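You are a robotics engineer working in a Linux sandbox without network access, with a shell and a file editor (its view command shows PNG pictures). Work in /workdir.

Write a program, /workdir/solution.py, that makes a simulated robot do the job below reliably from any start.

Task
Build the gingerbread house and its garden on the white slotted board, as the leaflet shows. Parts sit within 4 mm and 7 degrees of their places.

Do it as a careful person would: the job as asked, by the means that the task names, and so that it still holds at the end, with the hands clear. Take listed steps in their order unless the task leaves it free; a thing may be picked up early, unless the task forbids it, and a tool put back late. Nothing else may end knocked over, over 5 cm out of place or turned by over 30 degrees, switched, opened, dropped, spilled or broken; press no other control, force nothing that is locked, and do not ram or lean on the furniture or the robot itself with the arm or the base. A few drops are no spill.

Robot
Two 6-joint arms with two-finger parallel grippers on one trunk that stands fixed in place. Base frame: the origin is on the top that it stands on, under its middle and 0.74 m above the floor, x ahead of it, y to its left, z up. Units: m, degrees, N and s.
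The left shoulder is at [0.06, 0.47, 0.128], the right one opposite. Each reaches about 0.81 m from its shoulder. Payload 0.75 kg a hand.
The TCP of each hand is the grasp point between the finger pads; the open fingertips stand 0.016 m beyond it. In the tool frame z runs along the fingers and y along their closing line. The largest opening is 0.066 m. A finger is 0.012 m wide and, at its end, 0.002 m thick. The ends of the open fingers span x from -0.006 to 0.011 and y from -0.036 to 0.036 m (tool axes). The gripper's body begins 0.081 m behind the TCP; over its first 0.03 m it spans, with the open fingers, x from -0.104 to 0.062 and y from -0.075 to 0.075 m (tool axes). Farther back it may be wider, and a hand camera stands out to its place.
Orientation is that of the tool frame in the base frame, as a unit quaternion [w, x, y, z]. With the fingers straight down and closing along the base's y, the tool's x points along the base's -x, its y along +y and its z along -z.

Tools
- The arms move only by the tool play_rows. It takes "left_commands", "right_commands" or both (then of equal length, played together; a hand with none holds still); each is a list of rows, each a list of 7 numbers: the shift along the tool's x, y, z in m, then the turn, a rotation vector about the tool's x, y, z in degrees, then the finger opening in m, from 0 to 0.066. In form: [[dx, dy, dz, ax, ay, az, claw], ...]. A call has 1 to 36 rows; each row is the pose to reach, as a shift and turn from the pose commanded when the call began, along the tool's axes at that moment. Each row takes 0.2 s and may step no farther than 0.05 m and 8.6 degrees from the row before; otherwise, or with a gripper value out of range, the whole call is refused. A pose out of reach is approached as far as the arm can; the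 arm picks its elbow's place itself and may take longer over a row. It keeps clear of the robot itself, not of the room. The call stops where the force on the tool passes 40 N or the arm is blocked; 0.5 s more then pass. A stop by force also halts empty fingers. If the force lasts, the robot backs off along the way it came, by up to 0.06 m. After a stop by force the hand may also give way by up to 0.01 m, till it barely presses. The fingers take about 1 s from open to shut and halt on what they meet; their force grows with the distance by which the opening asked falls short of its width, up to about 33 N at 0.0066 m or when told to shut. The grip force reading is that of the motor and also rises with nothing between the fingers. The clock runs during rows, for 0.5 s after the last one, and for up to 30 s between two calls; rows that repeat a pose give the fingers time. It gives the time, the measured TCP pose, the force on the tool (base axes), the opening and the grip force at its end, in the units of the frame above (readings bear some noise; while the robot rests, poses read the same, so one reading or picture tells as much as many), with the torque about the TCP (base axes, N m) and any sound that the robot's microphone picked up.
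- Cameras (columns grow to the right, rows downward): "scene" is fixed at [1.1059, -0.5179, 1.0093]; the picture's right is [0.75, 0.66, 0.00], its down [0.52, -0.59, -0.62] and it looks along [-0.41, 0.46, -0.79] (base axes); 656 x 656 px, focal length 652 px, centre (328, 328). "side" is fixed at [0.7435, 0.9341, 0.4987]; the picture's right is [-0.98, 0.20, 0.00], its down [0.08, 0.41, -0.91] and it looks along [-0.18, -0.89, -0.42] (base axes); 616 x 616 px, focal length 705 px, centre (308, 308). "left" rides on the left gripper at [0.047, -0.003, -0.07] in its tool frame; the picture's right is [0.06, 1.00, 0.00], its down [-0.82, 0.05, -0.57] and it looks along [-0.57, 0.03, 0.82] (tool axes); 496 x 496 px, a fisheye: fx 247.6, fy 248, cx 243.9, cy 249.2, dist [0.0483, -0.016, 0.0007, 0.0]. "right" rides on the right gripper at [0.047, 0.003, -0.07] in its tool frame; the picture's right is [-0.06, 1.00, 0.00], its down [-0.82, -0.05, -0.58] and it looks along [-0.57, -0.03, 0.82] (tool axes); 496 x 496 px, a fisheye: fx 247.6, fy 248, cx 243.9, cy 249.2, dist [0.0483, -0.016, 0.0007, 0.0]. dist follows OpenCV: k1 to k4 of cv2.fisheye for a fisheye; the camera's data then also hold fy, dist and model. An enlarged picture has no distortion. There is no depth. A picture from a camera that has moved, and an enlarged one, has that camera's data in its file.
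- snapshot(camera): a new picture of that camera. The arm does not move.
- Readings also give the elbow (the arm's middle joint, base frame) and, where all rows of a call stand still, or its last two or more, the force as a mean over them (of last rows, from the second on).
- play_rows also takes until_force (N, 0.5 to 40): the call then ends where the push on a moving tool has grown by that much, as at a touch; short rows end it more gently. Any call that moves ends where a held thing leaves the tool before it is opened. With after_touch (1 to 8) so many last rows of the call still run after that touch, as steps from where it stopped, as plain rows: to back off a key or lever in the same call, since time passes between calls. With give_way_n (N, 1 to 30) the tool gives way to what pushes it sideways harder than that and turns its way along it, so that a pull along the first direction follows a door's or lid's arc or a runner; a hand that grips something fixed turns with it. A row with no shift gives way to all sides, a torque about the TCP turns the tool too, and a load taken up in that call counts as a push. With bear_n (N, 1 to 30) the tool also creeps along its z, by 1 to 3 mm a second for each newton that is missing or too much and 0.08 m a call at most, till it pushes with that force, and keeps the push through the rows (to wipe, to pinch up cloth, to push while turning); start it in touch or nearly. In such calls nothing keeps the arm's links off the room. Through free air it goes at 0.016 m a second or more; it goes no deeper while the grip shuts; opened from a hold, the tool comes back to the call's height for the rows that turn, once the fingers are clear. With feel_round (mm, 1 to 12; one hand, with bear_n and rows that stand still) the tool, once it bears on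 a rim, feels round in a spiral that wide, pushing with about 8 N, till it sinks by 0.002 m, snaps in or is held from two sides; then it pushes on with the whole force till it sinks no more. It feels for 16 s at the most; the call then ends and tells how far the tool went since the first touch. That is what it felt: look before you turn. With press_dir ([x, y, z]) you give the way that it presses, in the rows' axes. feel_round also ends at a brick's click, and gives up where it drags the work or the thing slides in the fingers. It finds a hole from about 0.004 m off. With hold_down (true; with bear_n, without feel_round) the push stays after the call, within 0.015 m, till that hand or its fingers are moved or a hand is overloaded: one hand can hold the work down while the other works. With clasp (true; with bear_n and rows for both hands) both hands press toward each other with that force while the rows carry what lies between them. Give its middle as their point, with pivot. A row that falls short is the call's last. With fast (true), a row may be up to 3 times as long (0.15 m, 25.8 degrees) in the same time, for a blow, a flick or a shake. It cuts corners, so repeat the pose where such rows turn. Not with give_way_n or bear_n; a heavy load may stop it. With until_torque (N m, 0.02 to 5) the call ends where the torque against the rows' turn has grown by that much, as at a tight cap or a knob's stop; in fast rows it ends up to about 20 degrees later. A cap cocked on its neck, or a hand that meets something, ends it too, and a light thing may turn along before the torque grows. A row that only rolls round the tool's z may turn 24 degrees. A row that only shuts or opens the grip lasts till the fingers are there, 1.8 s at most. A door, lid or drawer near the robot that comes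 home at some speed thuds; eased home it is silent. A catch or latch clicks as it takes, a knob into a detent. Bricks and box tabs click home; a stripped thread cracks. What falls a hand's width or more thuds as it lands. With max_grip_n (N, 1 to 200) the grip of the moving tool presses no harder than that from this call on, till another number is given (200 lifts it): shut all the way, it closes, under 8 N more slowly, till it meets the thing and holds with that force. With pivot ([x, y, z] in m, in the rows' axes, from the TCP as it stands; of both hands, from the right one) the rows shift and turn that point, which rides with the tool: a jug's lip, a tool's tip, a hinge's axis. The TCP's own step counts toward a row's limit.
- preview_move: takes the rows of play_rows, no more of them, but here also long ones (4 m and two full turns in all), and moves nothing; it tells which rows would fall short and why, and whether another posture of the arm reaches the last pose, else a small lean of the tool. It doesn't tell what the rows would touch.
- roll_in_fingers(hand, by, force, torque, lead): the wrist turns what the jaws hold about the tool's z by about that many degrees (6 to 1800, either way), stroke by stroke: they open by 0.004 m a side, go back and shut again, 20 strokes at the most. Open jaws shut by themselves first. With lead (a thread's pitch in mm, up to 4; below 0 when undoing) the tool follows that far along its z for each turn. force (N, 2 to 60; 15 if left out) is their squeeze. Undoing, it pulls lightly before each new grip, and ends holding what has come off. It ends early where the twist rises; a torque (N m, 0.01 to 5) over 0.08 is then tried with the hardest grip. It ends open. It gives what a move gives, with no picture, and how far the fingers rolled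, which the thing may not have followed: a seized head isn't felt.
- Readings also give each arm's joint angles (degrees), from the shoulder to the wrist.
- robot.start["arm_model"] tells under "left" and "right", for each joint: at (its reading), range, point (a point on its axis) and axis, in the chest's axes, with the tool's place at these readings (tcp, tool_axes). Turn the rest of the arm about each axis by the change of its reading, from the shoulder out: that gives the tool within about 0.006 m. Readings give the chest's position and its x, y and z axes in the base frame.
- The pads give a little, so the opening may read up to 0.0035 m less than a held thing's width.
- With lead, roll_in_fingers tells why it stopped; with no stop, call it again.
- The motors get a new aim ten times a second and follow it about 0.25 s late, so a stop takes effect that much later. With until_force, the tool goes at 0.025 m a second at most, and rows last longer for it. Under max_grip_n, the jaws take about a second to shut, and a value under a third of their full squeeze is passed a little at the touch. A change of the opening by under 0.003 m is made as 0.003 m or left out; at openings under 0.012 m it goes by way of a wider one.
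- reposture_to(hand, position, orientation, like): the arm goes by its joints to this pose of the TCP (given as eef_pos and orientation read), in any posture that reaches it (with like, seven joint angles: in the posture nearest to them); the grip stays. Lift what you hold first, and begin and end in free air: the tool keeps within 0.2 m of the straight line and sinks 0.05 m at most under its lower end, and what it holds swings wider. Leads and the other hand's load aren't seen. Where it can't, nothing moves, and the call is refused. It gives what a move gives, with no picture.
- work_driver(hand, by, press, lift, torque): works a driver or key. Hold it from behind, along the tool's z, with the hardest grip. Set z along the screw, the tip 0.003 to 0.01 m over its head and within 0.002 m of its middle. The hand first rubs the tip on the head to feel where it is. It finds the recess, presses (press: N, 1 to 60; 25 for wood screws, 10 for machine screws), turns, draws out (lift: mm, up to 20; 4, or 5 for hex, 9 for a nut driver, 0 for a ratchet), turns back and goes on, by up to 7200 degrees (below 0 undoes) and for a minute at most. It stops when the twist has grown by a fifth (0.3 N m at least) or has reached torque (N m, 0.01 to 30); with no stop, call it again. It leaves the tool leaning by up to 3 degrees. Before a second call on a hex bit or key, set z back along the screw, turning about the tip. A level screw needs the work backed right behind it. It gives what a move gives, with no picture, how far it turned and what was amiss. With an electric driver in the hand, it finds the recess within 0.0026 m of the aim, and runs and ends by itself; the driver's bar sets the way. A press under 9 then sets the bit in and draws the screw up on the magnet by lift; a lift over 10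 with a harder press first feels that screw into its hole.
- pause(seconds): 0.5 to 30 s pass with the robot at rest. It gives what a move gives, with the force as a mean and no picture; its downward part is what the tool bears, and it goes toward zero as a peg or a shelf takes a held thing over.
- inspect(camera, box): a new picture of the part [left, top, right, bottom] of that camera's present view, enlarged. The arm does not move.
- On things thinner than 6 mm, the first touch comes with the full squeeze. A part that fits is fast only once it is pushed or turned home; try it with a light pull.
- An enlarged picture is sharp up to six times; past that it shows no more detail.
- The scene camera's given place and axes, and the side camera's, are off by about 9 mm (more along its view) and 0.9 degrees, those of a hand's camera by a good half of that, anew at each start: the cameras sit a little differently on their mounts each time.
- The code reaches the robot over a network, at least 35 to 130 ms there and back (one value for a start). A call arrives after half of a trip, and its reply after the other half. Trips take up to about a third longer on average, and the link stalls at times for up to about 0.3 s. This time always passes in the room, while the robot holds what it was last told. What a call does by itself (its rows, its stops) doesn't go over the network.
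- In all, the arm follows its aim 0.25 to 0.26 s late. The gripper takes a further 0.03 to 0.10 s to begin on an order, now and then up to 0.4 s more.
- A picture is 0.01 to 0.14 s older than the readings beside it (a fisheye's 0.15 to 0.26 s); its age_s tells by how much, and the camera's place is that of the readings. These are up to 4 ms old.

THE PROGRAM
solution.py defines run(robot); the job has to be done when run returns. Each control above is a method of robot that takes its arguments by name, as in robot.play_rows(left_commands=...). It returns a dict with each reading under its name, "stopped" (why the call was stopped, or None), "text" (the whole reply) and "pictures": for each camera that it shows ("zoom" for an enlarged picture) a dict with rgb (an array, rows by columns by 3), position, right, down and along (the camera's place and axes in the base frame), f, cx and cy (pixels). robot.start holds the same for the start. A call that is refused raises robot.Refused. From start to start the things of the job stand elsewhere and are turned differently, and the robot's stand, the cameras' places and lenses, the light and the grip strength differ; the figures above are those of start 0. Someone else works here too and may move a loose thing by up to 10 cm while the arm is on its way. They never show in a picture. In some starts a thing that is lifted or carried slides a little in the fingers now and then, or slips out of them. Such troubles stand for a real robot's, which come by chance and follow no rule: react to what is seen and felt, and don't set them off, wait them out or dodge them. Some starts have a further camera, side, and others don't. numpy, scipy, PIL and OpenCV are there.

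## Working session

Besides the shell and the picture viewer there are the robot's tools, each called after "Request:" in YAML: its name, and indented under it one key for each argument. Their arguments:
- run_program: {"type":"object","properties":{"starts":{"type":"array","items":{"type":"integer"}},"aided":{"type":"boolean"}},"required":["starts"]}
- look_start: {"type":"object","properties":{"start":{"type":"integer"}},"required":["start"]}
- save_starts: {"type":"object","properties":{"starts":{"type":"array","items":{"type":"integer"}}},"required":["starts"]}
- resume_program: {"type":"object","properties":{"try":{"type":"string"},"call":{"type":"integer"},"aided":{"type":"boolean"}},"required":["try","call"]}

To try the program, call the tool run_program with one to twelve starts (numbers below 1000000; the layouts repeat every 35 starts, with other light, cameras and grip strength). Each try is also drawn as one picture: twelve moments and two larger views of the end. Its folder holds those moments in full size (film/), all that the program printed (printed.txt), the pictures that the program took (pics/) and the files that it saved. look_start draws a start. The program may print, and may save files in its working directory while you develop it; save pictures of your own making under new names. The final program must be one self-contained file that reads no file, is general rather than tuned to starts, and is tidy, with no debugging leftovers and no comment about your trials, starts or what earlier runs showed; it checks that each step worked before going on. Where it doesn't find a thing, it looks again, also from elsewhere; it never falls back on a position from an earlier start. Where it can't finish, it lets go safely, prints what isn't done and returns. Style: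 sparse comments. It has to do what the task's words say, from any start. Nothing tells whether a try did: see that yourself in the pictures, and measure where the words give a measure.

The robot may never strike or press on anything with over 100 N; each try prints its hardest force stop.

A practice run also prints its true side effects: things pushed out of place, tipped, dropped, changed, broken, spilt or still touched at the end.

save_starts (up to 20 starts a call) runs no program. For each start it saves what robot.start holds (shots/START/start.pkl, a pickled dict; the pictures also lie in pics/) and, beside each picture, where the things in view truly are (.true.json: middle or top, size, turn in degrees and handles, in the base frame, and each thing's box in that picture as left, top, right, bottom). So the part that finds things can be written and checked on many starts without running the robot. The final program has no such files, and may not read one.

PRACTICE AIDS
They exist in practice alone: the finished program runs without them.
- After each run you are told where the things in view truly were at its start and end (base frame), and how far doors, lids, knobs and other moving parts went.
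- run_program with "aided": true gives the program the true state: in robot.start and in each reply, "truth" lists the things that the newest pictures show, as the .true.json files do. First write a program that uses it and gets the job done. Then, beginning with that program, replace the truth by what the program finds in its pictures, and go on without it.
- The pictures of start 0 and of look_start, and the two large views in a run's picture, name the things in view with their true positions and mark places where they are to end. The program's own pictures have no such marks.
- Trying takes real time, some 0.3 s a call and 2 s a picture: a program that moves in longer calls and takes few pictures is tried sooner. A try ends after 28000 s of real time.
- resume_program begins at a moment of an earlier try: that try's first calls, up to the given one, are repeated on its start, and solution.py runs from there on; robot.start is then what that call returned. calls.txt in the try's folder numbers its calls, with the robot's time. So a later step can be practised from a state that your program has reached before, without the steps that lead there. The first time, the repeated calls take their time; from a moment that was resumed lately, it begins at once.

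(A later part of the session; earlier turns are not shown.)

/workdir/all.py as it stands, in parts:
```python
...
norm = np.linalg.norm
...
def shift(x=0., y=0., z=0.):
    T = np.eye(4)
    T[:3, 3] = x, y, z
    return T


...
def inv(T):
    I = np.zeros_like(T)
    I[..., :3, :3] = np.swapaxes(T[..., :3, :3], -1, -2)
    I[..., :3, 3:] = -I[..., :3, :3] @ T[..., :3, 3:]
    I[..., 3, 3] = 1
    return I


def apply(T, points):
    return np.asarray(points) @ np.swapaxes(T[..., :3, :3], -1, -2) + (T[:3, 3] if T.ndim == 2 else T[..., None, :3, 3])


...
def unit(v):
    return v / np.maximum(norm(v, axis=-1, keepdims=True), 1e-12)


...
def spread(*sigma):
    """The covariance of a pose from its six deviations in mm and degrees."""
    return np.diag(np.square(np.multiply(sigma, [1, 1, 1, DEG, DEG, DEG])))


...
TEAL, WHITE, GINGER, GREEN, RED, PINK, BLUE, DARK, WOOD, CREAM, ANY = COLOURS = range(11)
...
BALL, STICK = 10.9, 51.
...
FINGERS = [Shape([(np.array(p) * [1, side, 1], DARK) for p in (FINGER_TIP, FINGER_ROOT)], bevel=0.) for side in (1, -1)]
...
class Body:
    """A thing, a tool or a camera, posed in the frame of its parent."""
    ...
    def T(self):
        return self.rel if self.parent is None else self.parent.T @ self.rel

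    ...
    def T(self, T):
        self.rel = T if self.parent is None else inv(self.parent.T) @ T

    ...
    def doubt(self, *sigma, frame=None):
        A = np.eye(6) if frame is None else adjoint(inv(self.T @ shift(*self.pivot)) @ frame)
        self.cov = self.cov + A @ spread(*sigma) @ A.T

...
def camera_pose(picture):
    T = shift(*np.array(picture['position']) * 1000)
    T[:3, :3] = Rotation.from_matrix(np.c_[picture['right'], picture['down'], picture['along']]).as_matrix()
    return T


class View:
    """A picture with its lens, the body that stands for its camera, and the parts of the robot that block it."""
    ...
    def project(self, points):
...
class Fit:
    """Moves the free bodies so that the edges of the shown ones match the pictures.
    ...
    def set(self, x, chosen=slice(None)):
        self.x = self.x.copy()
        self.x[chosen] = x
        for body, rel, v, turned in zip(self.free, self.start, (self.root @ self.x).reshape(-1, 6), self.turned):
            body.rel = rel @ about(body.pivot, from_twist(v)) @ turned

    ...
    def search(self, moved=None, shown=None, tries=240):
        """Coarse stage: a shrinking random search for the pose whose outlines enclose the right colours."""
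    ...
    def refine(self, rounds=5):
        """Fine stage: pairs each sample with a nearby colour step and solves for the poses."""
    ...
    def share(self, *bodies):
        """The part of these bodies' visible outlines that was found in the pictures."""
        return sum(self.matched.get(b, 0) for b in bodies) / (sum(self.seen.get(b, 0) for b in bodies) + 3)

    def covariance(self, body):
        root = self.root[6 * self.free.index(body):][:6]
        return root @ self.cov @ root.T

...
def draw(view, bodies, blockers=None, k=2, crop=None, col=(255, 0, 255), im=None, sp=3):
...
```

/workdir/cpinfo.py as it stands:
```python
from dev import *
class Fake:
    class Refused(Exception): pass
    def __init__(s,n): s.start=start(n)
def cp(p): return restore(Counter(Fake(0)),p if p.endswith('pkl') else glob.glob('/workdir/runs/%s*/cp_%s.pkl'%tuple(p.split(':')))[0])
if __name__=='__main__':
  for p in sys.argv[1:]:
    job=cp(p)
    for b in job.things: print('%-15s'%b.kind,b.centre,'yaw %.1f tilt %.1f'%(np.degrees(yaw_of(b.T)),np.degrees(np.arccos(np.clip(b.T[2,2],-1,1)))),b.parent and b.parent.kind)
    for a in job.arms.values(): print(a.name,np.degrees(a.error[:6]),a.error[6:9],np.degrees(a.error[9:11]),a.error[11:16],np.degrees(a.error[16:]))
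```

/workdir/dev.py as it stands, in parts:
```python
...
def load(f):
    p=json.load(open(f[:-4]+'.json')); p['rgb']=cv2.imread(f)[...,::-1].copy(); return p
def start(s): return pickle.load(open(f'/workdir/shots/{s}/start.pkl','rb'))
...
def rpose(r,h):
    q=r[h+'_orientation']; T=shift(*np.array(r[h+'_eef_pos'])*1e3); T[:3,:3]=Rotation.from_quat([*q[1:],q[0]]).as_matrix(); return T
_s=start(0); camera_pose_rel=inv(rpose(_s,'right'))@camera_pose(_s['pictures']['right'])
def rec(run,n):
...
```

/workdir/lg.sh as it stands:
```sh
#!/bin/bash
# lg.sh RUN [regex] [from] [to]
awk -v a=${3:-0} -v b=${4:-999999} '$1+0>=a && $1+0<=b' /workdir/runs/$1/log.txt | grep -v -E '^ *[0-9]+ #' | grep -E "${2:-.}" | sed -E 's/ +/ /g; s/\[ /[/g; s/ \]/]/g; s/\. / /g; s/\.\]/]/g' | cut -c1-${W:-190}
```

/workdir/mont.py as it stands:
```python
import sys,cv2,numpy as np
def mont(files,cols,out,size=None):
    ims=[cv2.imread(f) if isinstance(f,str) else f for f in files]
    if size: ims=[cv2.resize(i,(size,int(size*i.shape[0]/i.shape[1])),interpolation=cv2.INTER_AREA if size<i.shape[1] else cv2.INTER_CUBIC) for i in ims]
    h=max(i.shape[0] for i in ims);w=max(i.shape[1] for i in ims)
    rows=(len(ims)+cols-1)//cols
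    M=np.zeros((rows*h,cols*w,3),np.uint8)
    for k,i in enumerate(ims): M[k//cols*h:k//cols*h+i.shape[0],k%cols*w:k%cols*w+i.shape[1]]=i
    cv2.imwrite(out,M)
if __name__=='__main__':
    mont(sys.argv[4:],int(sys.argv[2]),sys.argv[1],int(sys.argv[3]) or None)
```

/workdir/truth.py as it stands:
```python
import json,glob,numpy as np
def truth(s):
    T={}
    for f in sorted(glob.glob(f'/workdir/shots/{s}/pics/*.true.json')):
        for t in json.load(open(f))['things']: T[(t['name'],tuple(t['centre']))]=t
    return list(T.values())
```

View /workdir/v/a.png

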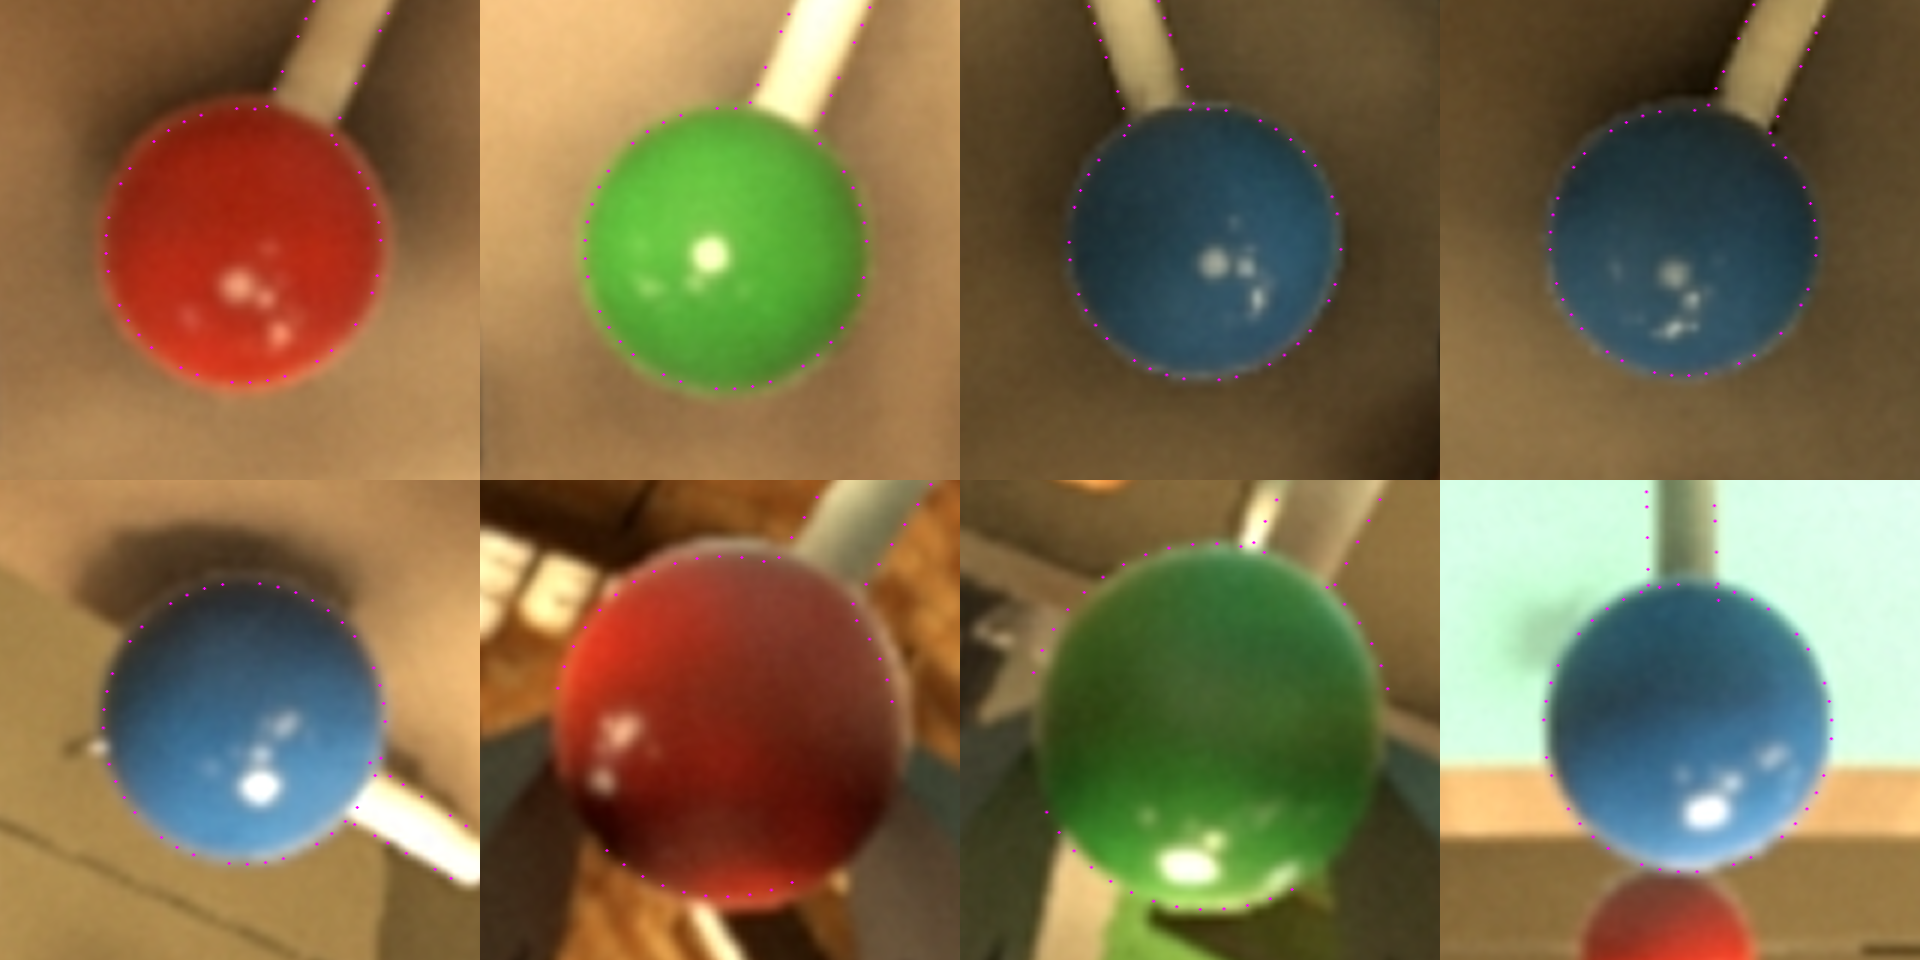

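```bash
cd /workdir && cat > t21.py <<'EOF'
from dev import *
ims=[]
for run,n,k in (('017_start13',72,'red lollipop'),('017_start13',75,'green lollipop'),('017_start13',96,'blue lollipop'),('017_start14',11,'red lollipop')):
    V,B,A,d=rec(run,n); p=[b for b in B if b.kind==k][0]; v=V[-1]
    ball=apply(p.T,(0,0,STICK)); u=v.project(apply(p.T,(0,0,30))).astype(int); s=v.f[0]/apply(inv(v.camera.T),ball)[2]
    print(n,'px/mm',s,'sin',norm(np.cross(p.T[:3,2],unit(ball-v.camera.T[:3,3]))))
    r=int(35*s); K=960/(2*r)
    im=cv2.resize(v.rgb[u[1]-r:u[1]+r,u[0]-r//2:u[0]+r//2,::-1].astype(np.uint8),None,fx=K,fy=K,interpolation=cv2.INTER_CUBIC)
    print(' out px per mm',K*s)
    ims.append(im[:960,:470])
cv2.imwrite('v/a.png',np.hstack([cv2.copyMakeBorder(i,0,960-i.shape[0],0,480-i.shape[1],0) for i in ims]))
EOF
grep -m3 'hs share.*lolli' runs/017_start14/log.txt | cut -c1-150; python3 t21.py
```

```text
 170    observe hs share 0.86 1826 | red lollipop 0.60/115 [-1.2 -0.7 -0.9 -0.5  1.3  1.1] rec 10
 207    observe hs share 0.86 1814 | red lollipop 0.61/116 [-1.8 -2.8  0.6 -2.6  2.1  1.6] rec 11
72 px/mm 2.546434076985379 sin 0.9451784727820661
 out px per mm 13.733577044415528
75 px/mm 2.7453407915823873 sin 0.8241456842187842
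 out px per mm 13.726703957911937
96 px/mm 2.644182278697203 sin 0.9099611784820738
 out px per mm 13.795733627985406
11 px/mm 2.7330505279816384 sin 0.8904828746467155
 out px per mm 13.809097404538804
```

View /workdir/v/a.png

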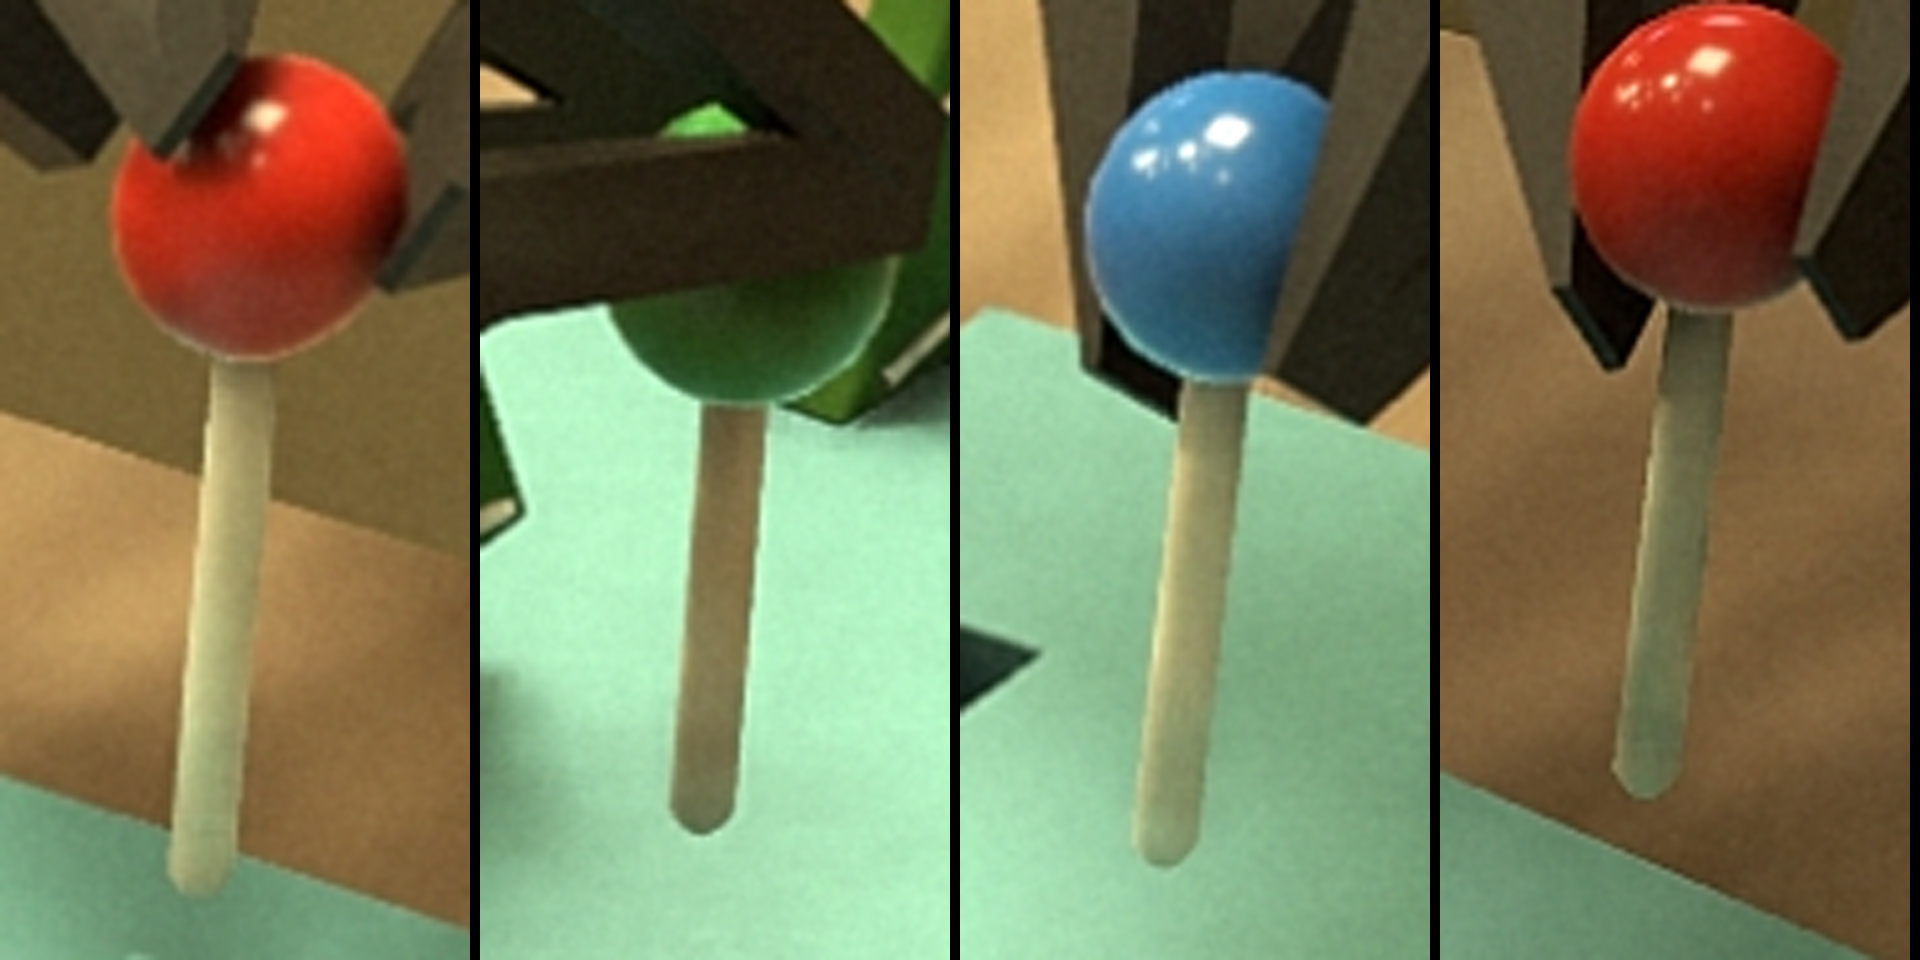

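```bash
cd /workdir && ls runs/017_start13/pics | sed -n '66,135p' | tr '\n' ' '; sed -n '305,330p' runs/017_start13/calls.txt; python3 cpinfo.py 017_start13:garden | tail -22
```

```text
093_scene.png 098_right.json 098_right.png 106_right.json 106_right.png 107_scene.json 107_scene.png 110_right.json 110_right.png 117_right.json 117_right.png 118_zoom.json 118_zoom.png 126_right.json 126_right.png 130_right.json 130_right.png 136_right.json 136_right.png 137_zoom.json 137_zoom.png 145_right.json 145_right.png 149_right.json 149_right.png 157_right.json 157_right.png 158_zoom.json 158_zoom.png 166_right.json 166_right.png 170_right.json 170_right.png 178_right.json 178_right.png 179_zoom.json 179_zoom.png 186_right.json 186_right.png 187_zoom.json 187_zoom.png 195_right.json 195_right.png 198_right.json 198_right.png 206_right.json 206_right.png 207_zoom.json 207_zoom.png 215_right.json 215_right.png 218_right.json 218_right.png 225_right.json 225_right.png 226_zoom.json 226_zoom.png 235_right.json 235_right.png 236_zoom.json 236_zoom.png 240_right.json 240_right.png 246_right.json 246_right.png 247_zoom.json 247_zoom.png 257_right.json 257_right.png 258_zoom.json 305 653.8 s play_rows
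306 655.5 s play_rows
307 655.6 s snapshot
308 655.7 s inspect
309 659.9 s play_rows
310 660.0 s snapshot
311 660.2 s inspect
312 664.3 s play_rows
313 666.1 s play_rows
314 667.9 s play_rows
315 668.8 s play_rows
316 669.8 s play_rows
317 671.8 s play_rows
318 671.9 s snapshot
319 679.7 s play_rows
320 681.1 s play_rows
321 681.2 s snapshot
322 683.8 s play_rows
323 685.0 s play_rows
324 686.9 s play_rows
325 694.9 s play_rows
326 697.8 s play_rows
327 699.3 s play_rows
328 699.4 s snapshot
329 699.6 s inspect
330 705.5 s play_rows
man             [506.66 385.09  38.1 ] yaw 90.2 tilt 0.0 garden rack
snowman         [506.45 465.09  37.  ] yaw 90.2 tilt 0.0 garden rack
fence           [560.88 303.23  26.5 ] yaw 90.2 tilt 0.0 garden rack
fence           [560.44 467.23  26.5 ] yaw 90.2 tilt 0.0 garden rack
house rack      [ 465.41 -439.81    9.75] yaw 1.7 tilt 0.0 None
wall            [489.32  89.89  42.  ] yaw -83.7 tilt 0.0 board
wall            [411.79  81.31  42.  ] yaw -83.7 tilt 0.0 board
gable           [455.51  40.87  57.5 ] yaw -173.7 tilt 0.0 board
gable           [445.61 130.33  57.5 ] yaw -173.7 tilt 0.0 board
door            [444.21 142.95  35.  ] yaw -173.7 tilt 0.0 board
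ridge           [450.56  85.6  113.  ] yaw -83.7 tilt 0.0 board
board           [426.83 118.19  12.75] yaw -173.7 tilt 0.0 None
leaflet         [202.01 -77.16 131.  ] yaw 0.1 tilt 0.0 None
blue lollipop   [671.06 272.89   7.91] yaw -108.0 tilt 81.0 None
red lollipop    [455.23 455.8   36.91] yaw -60.4 tilt 3.5 garden rack
roof            [412.78  81.42 102.03] yaw -83.7 tilt 40.0 board
chimney         [450.56  85.6  137.5 ] yaw -83.7 tilt 0.0 board
green lollipop  [453.3  312.29  35.58] yaw 75.0 tilt 1.2 garden rack
roof            [488.33  89.78 102.03] yaw 96.3 tilt 40.0 board
fence           [231.82 -40.8   48.05] yaw -48.8 tilt 18.6 None
right [-0.13 -0.71 -0.13 -0.31  0.6  -1.29] [ 9.4   3.75 -0.98] [-0.04  0.64] [ 0.45 -0.23  0.68 -0.88  0.78] [-0.24  0.28  0.35]
left [-0.82 -0.16 -0.3   2.    1.25 -2.92] [14.99  1.3  -0.6 ] [0.12 0.22] [-0.12 -0.39  3.24 -1.53 -7.92] [ 0.21  0.95 -0.04]
```

```bash
cd /workdir && W=150 ./lg.sh 017_start13 'PUSH|at edge|pushed' 0 1200; cat > t22.py <<'EOF'
from cpinfo import *
ims=[]
for run in sys.argv[1:]:
  job=cp(run+':survey')
  fs=sorted(glob.glob('runs/%s/pics/*_left.png'%run))[:3]
  arm=job.arms['left']; print(run,fs,arm.camera.rel[:3,3], np.sqrt(np.diag(arm.camera.cov))[:3])
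  for f,w in zip(fs[-3:] if '000' not in fs[0] else fs[1:],(66,14.5)):
    v=View(load(f),arm.camera)
    for fi,s in zip(arm.fingers,(1,-1)): fi.rel=shift(y=s*w/2)
    ims.append(draw(v,arm.fingers,k=2,crop=(0,130,496,400),sp=8))
cv2.imwrite('v/a.png',np.vstack([np.hstack(ims[i:i+2]) for i in range(0,len(ims),2)]))
EOF
python3 t22.py 017_start13 017_start8
```

```text
 149 PUSH garden rack [475.2 304.8 0 0 0 -0.7] to [465 387.5 0 0 0 -0.2] 1.05 ('left', array([11., -120]), array([-23.5, -0 , 178.5]), array([-7.74, 8
 167 at edge 7.00 [-0.55 -0.58 0.75] [2.1, -2.9, 6.7]
 174 pushed [-7.74 82.96] [-9.56 81.46 0.2] [7.3, -11.0, -1.6]
 200 PUSH house rack [462.5 -325.1 0 0 0 -5.1] to [465 -447.5 0 0 0 -1.5] 0.63 ('right', array([-27., 140]), array([0., -15., 0]), array([-4.46, -122.
 210 at edge 7.00 [-0.61 -0.02 -0.43] [2.2, 2.4, 2.6]
 221 pushed [-4.46 -122.34] [-7.42 -116.5 0.94] [5.8, 9.4, -1.2]
 257 PUSH board [463.4 -13.9 0 -0 -0 -175.9] to [440 -170 0 -0 -0 -175.9] 2.55 ('left', array([-27., -100]), array([-46.6, -0 , 173.9]), array([-29.73
 271 at edge 7.00 [0.4 0.87 1.12] [-7.9, 6.7, 3.7]
 282 pushed [-29.73 -154.98] [-27.65 -152.61 1.62] [-9.7, 17.5, 1.4]
 289 PUSH board [463.7 -166.9 0 -0 -0 -179.6] to [440 -170 0 -0 -0 -175.9] 2.45 ('right', array([-135., -50]), array([-17.9, 14.9, -2.4]), array([-26.
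 310 at edge 7.00 [0.68 -0.9 0.54] [-11.7, -8.1, 0.8]
 316 pushed [-26.95 5.54] [-22.64 1.49 5.38] [11.5, 2.4, -0.1]
1096 PUSH board [441.9 -168.1 0 -0 -0 -177.3] to [430 130 0 -0 -0 -175.9] 2.49 ('right', array([0., 100]), array([0., -45., 0]), array([-7.13, 148.98]
1107 at edge 4.43 [-0.4 -0.25 -0.25] [1.7, -0.3, 2.8]
1115 pushed [-7.13 148.98] [-1.63 141.13 -1.27] [-6.8, -11.5, 1.5]
1121 PUSH board [435.9 -25.2 0 -0 -0 -177.7] to [430 130 0 -0 -0 -175.9] 1.87 ('right', array([0., 100]), array([0., -45., 0]), array([1.93, 155.28]))
1129 at edge 7.00 [0.1 -1.14 -0.27] [-6.2, -2.7, 1.8]
1139 pushed [1.93 155.28] [13.79 143.56 -0.76] [-6.9, -16.7, 1.1]
017_start13 ['runs/017_start13/pics/000_left.png', 'runs/017_start13/pics/015_left.png', 'runs/017_start13/pics/018_left.png'] [ 45.86  -0.69 -64.57] [0.63 0.53 0.68]
017_start8 ['runs/017_start8/pics/000_left.png', 'runs/017_start8/pics/015_left.png', 'runs/017_start8/pics/017_left.png'] [ 52.12  -7.44 -66.36] [0.71 0.55 0.71]
```

View /workdir/v/a.png

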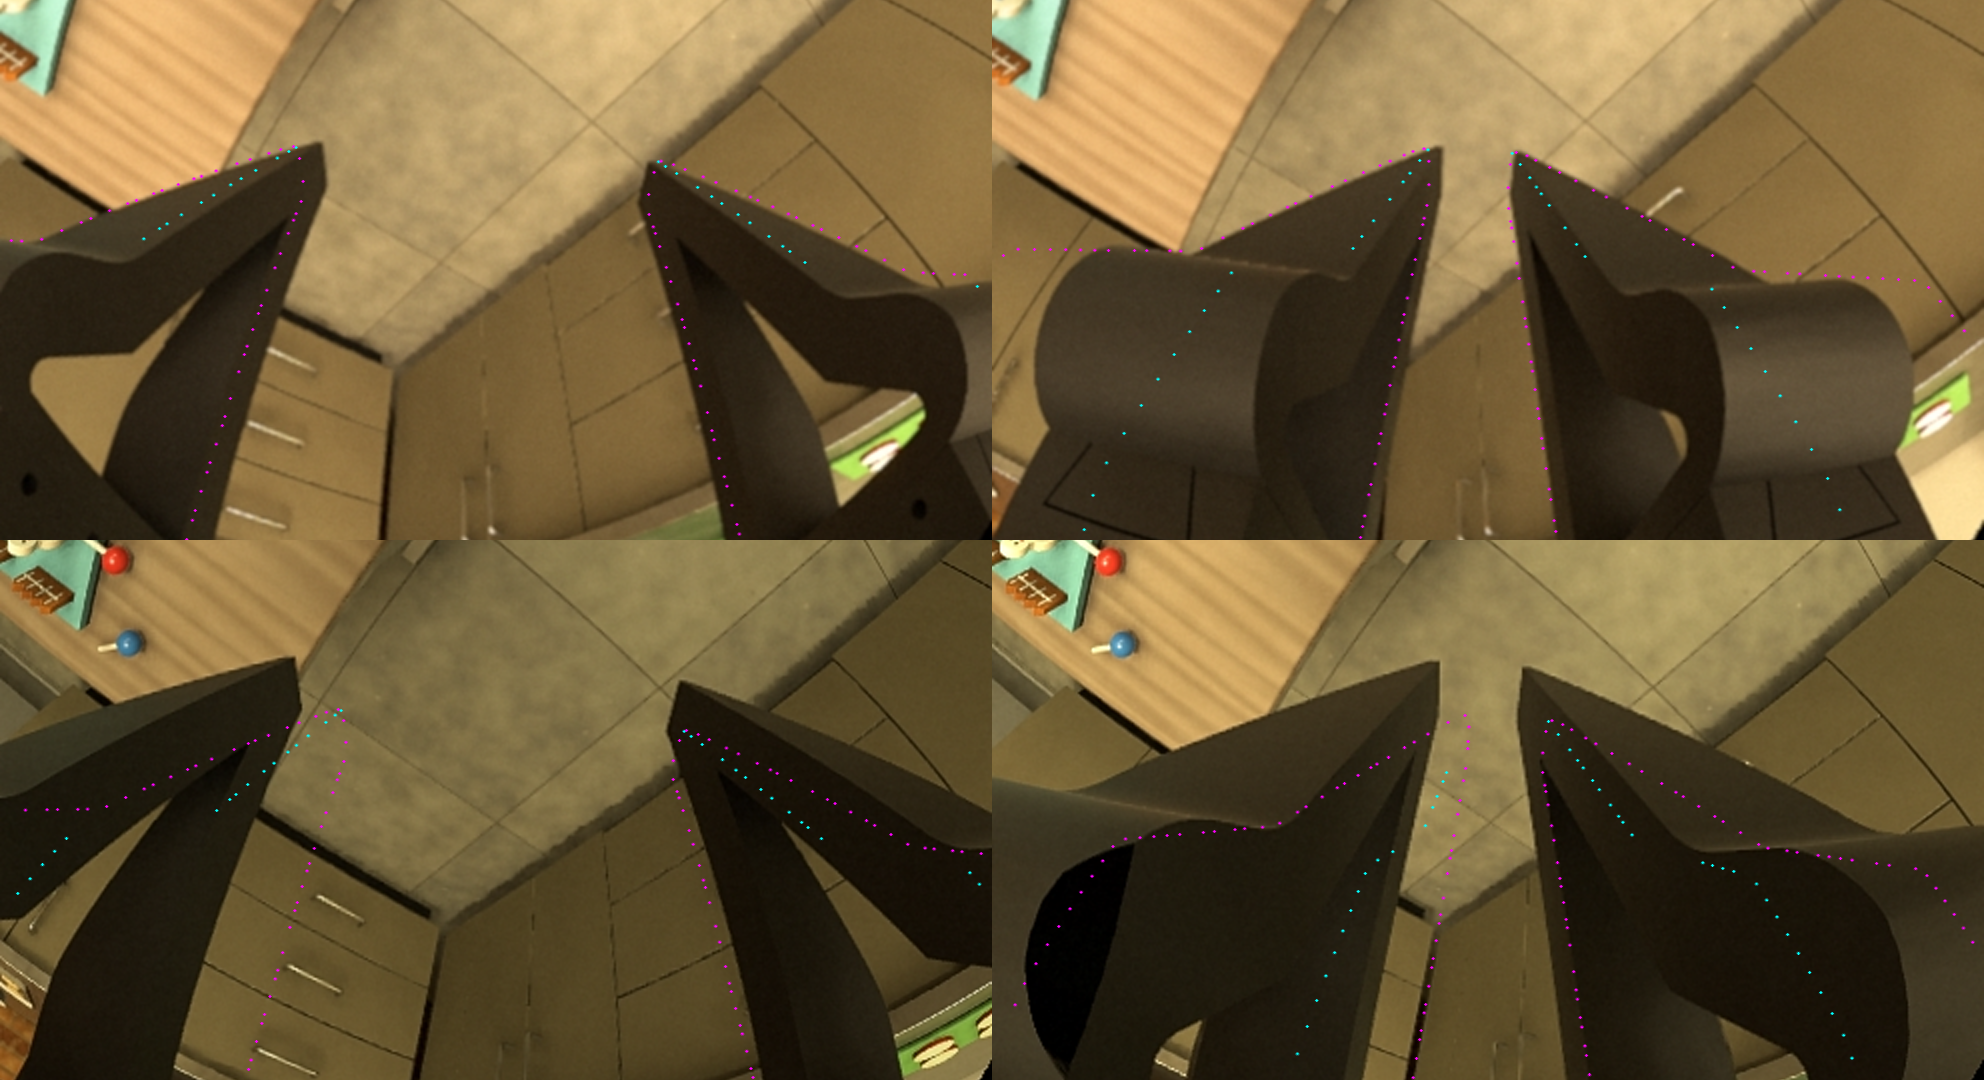

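```bash
cd /workdir && cat > t23.py <<'EOF'
from dev import *
import re
def pairs():
    for d in sorted(glob.glob('runs/01[0-9]_*')):
        for h in ('right','left'):
            fs=[f for f in sorted(glob.glob(d+'/pics/*_%s.png'%h)) if '/000_' not in f][:2]
            if len(fs)==2 and int(fs[1].split('/')[-1][:3])-int(fs[0].split('/')[-1][:3])<=3 and int(fs[0].split('/')[-1][:3])<20: yield d,h,fs
nom={h:inv(rpose(_s,h))@camera_pose(_s['pictures'][h]) for h in ('left','right')} if 0 else None
s0=start(0); nom={h:inv(rpose(s0,h))@camera_pose(s0['pictures'][h]) for h in ('left','right')}
ims=[]; seen=set(); R=[]
for d,h,fs in pairs():
    key=(d.split('start')[1],h)
    if key in seen: continue
    seen.add(key)
    cam=Body('camera',nom[h]); cam.doubt(4.5,4.5,4.5,.4,.4,.4)
    V=[View(load(f),cam) for f in fs]; out=[]; t=time.time(); FF=[]
    for v,o,w in ((V[1],V[0],14.5),(V[0],V[1],66.)):
        F=[Body('finger',shift(y=s*w/2),None,f) for s,f in zip((1,-1),FINGERS)]; FF.append((v,F))
        v.maps={(DARK,0):np.clip((o.tone-v.tone).mean(2)/8-.5,0,1)}
        fit=Fit([v],F,{cam:cam.cov,**{f:spread(0,.4,0,0,0,0) for f in F}},F).search().refine()
        cam.cov=fit.covariance(cam)+spread(1.5,1.5,1.5,.1,.1,.1)*(w<20)
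        out+=['%.2f'%fit.share(*F),cam.rel[:3,3].round(1),np.round([f.rel[1,3] for f in F],1)]
    print(key,*out,'%.1f'%(time.time()-t)); R.append(cam.rel[:3,3]-nom[h][:3,3])
    for v,F in FF: 
        ims.append(draw(v,F,k=1,crop=(90,160,400,330),sp=5)); cv2.putText(ims[-1],'%s%s'%(key[0],h[0]),(4,20),0,.6,(0,255,255),2)
print(np.mean(R,0),np.std(R,0))
ims+=[ims[0]*0]*(-len(ims)%6)
cv2.imwrite('v/a.png',np.vstack([np.hstack(ims[i:i+6]) for i in range(0,len(ims),6)]))
EOF
python3 t23.py
```

```text
('0', 'left') 0.54 [ 48.7 -23.1 -69.1] [ 7.4 -7.2] 0.48 [ 47.6 -28.6 -67.5] [ 33.2 -32.8] 0.1
('10', 'left') 0.45 [ 45.8 -10.6 -69.2] [ 7.3 -7.3] 0.70 [ 44.7  -7.6 -65.9] [ 33.2 -33.4] 0.2
('15', 'right') 0.67 [ 46.9   6.  -75.1] [ 7.1 -7.1] 0.68 [ 45.2   5.8 -70.2] [ 33.4 -33.3] 0.1
('15', 'left') 0.65 [ 47.5  -5.1 -77.2] [ 7.4 -7.4] 0.66 [ 46.1  -5.1 -73.6] [ 33.4 -33.4] 0.1
('21', 'right') 0.54 [ 50.9   5.4 -81.8] [ 6.9 -6.9] 0.61 [ 49.5   5.2 -77.8] [ 33.3 -33.3] 0.2
('21', 'left') 0.48 [ 48.6  -4.7 -83.2] [ 7.3 -7.3] 0.44 [ 46.7  -1.4 -81.2] [ 33.3 -33.5] 0.1
('26', 'right') 0.70 [ 46.3   0.8 -75.6] [ 6.9 -6.9] 0.68 [ 45.4   0.9 -73.6] [ 33.3 -33.2] 0.1
('26', 'left') 0.64 [ 59.6   1.3 -76.4] [ 7.2 -7.2] 0.67 [ 59.    1.2 -74.8] [ 33.2 -33.2] 0.1
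('1', 'right') 0.65 [ 49.6   3.  -72.3] [ 6.9 -6.9] 0.73 [ 48.1   2.9 -68.3] [ 33.2 -33.2] 0.1
('1', 'left') 0.68 [ 47.1  -7.2 -72.5] [ 7.3 -7.3] 0.66 [ 46.1  -7.1 -69.7] [ 33.3 -33.3] 0.1
('4', 'right') 0.66 [ 50.4   6.3 -75.2] [ 7. -7.] 0.66 [ 49.2   6.  -72.1] [ 33.4 -33.4] 0.1
('4', 'left') 0.64 [ 44.7   1.7 -74.2] [ 7.3 -7.4] 0.69 [ 43.1   1.7 -69.8] [ 33.3 -33.3] 0.1
('2', 'right') 0.56 [ 56.5   3.1 -82.5] [ 6.8 -6.8] 0.67 [ 55.2   3.1 -79.1] [ 33.5 -33.5] 0.2
('2', 'left') 0.70 [ 45.8  -1.9 -77.1] [ 7.2 -7.2] 0.67 [ 45.   -1.9 -74.8] [ 33.2 -33.2] 0.1
('5', 'right') 0.72 [ 58.1   4.4 -75.9] [ 7.2 -7.2] 0.72 [ 57.4   4.2 -74.2] [ 33.3 -33.3] 0.1
('5', 'left') 0.64 [ 46.5   1.7 -79.6] [ 7.2 -7.2] 0.71 [ 45.4   1.7 -76. ] [ 33.3 -33.3] 0.1
('11', 'right') 0.68 [ 50.4   6.2 -79. ] [ 7.1 -7.2] 0.67 [ 49.4   6.2 -76.5] [ 33.3 -33.3] 0.1
('11', 'left') 0.68 [ 50.   -5.1 -77.6] [ 7.2 -7.1] 0.66 [ 48.9  -5.1 -75.3] [ 33.3 -33.3] 0.1
('12', 'right') 0.67 [ 50.2   4.3 -74.6] [ 7.2 -7.2] 0.66 [ 48.9   4.3 -71.3] [ 33.3 -33.3] 0.1
('12', 'left') 0.70 [ 49.7  -1.9 -75.5] [ 6.9 -6.9] 0.71 [ 48.3  -2.  -71.7] [ 33.3 -33.3] 0.1
('13', 'right') 0.70 [ 51.2  -0.7 -74.2] [ 6.8 -6.8] 0.72 [ 50.   -0.7 -71.3] [ 33.4 -33.4] 0.1
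('13', 'left') 0.66 [ 50.8  -2.6 -77.7] [ 7.1 -7.1] 0.63 [ 49.9  -2.7 -75.8] [ 33.4 -33.4] 0.1
('14', 'right') 0.66 [ 44.3   9.7 -79.1] [ 7.  -7.1] 0.69 [ 43.3   9.5 -76.1] [ 33.3 -33.3] 0.1
('14', 'left') 0.66 [ 49.7  -6.8 -78.5] [ 7. -7.] 0.62 [ 48.2  -6.6 -74.7] [ 33.5 -33.5] 0.2
('6', 'right') 0.67 [ 51.5   0.1 -74.8] [ 7.2 -7.2] 0.73 [ 50.9   0.1 -73.1] [ 33.3 -33.3] 0.1
('6', 'left') 0.65 [ 53.7  -1.5 -79. ] [ 7.4 -7.4] 0.70 [ 52.   -1.5 -74.8] [ 33.5 -33.5] 0.1
('8', 'right') 0.73 [ 49.9  -1.7 -67.1] [ 7.4 -7.4] 0.76 [ 48.1  -1.6 -62.9] [ 33.2 -33.2] 0.1
('8', 'left') 0.67 [ 42.3  -2.1 -69.3] [ 7.1 -7.1] 0.37 [ 41.9  -3.9 -68.1] [ 33.3 -33.1] 0.1
[ 1.25 -1.21 -2.45] [4.11 5.92 4.03]
```

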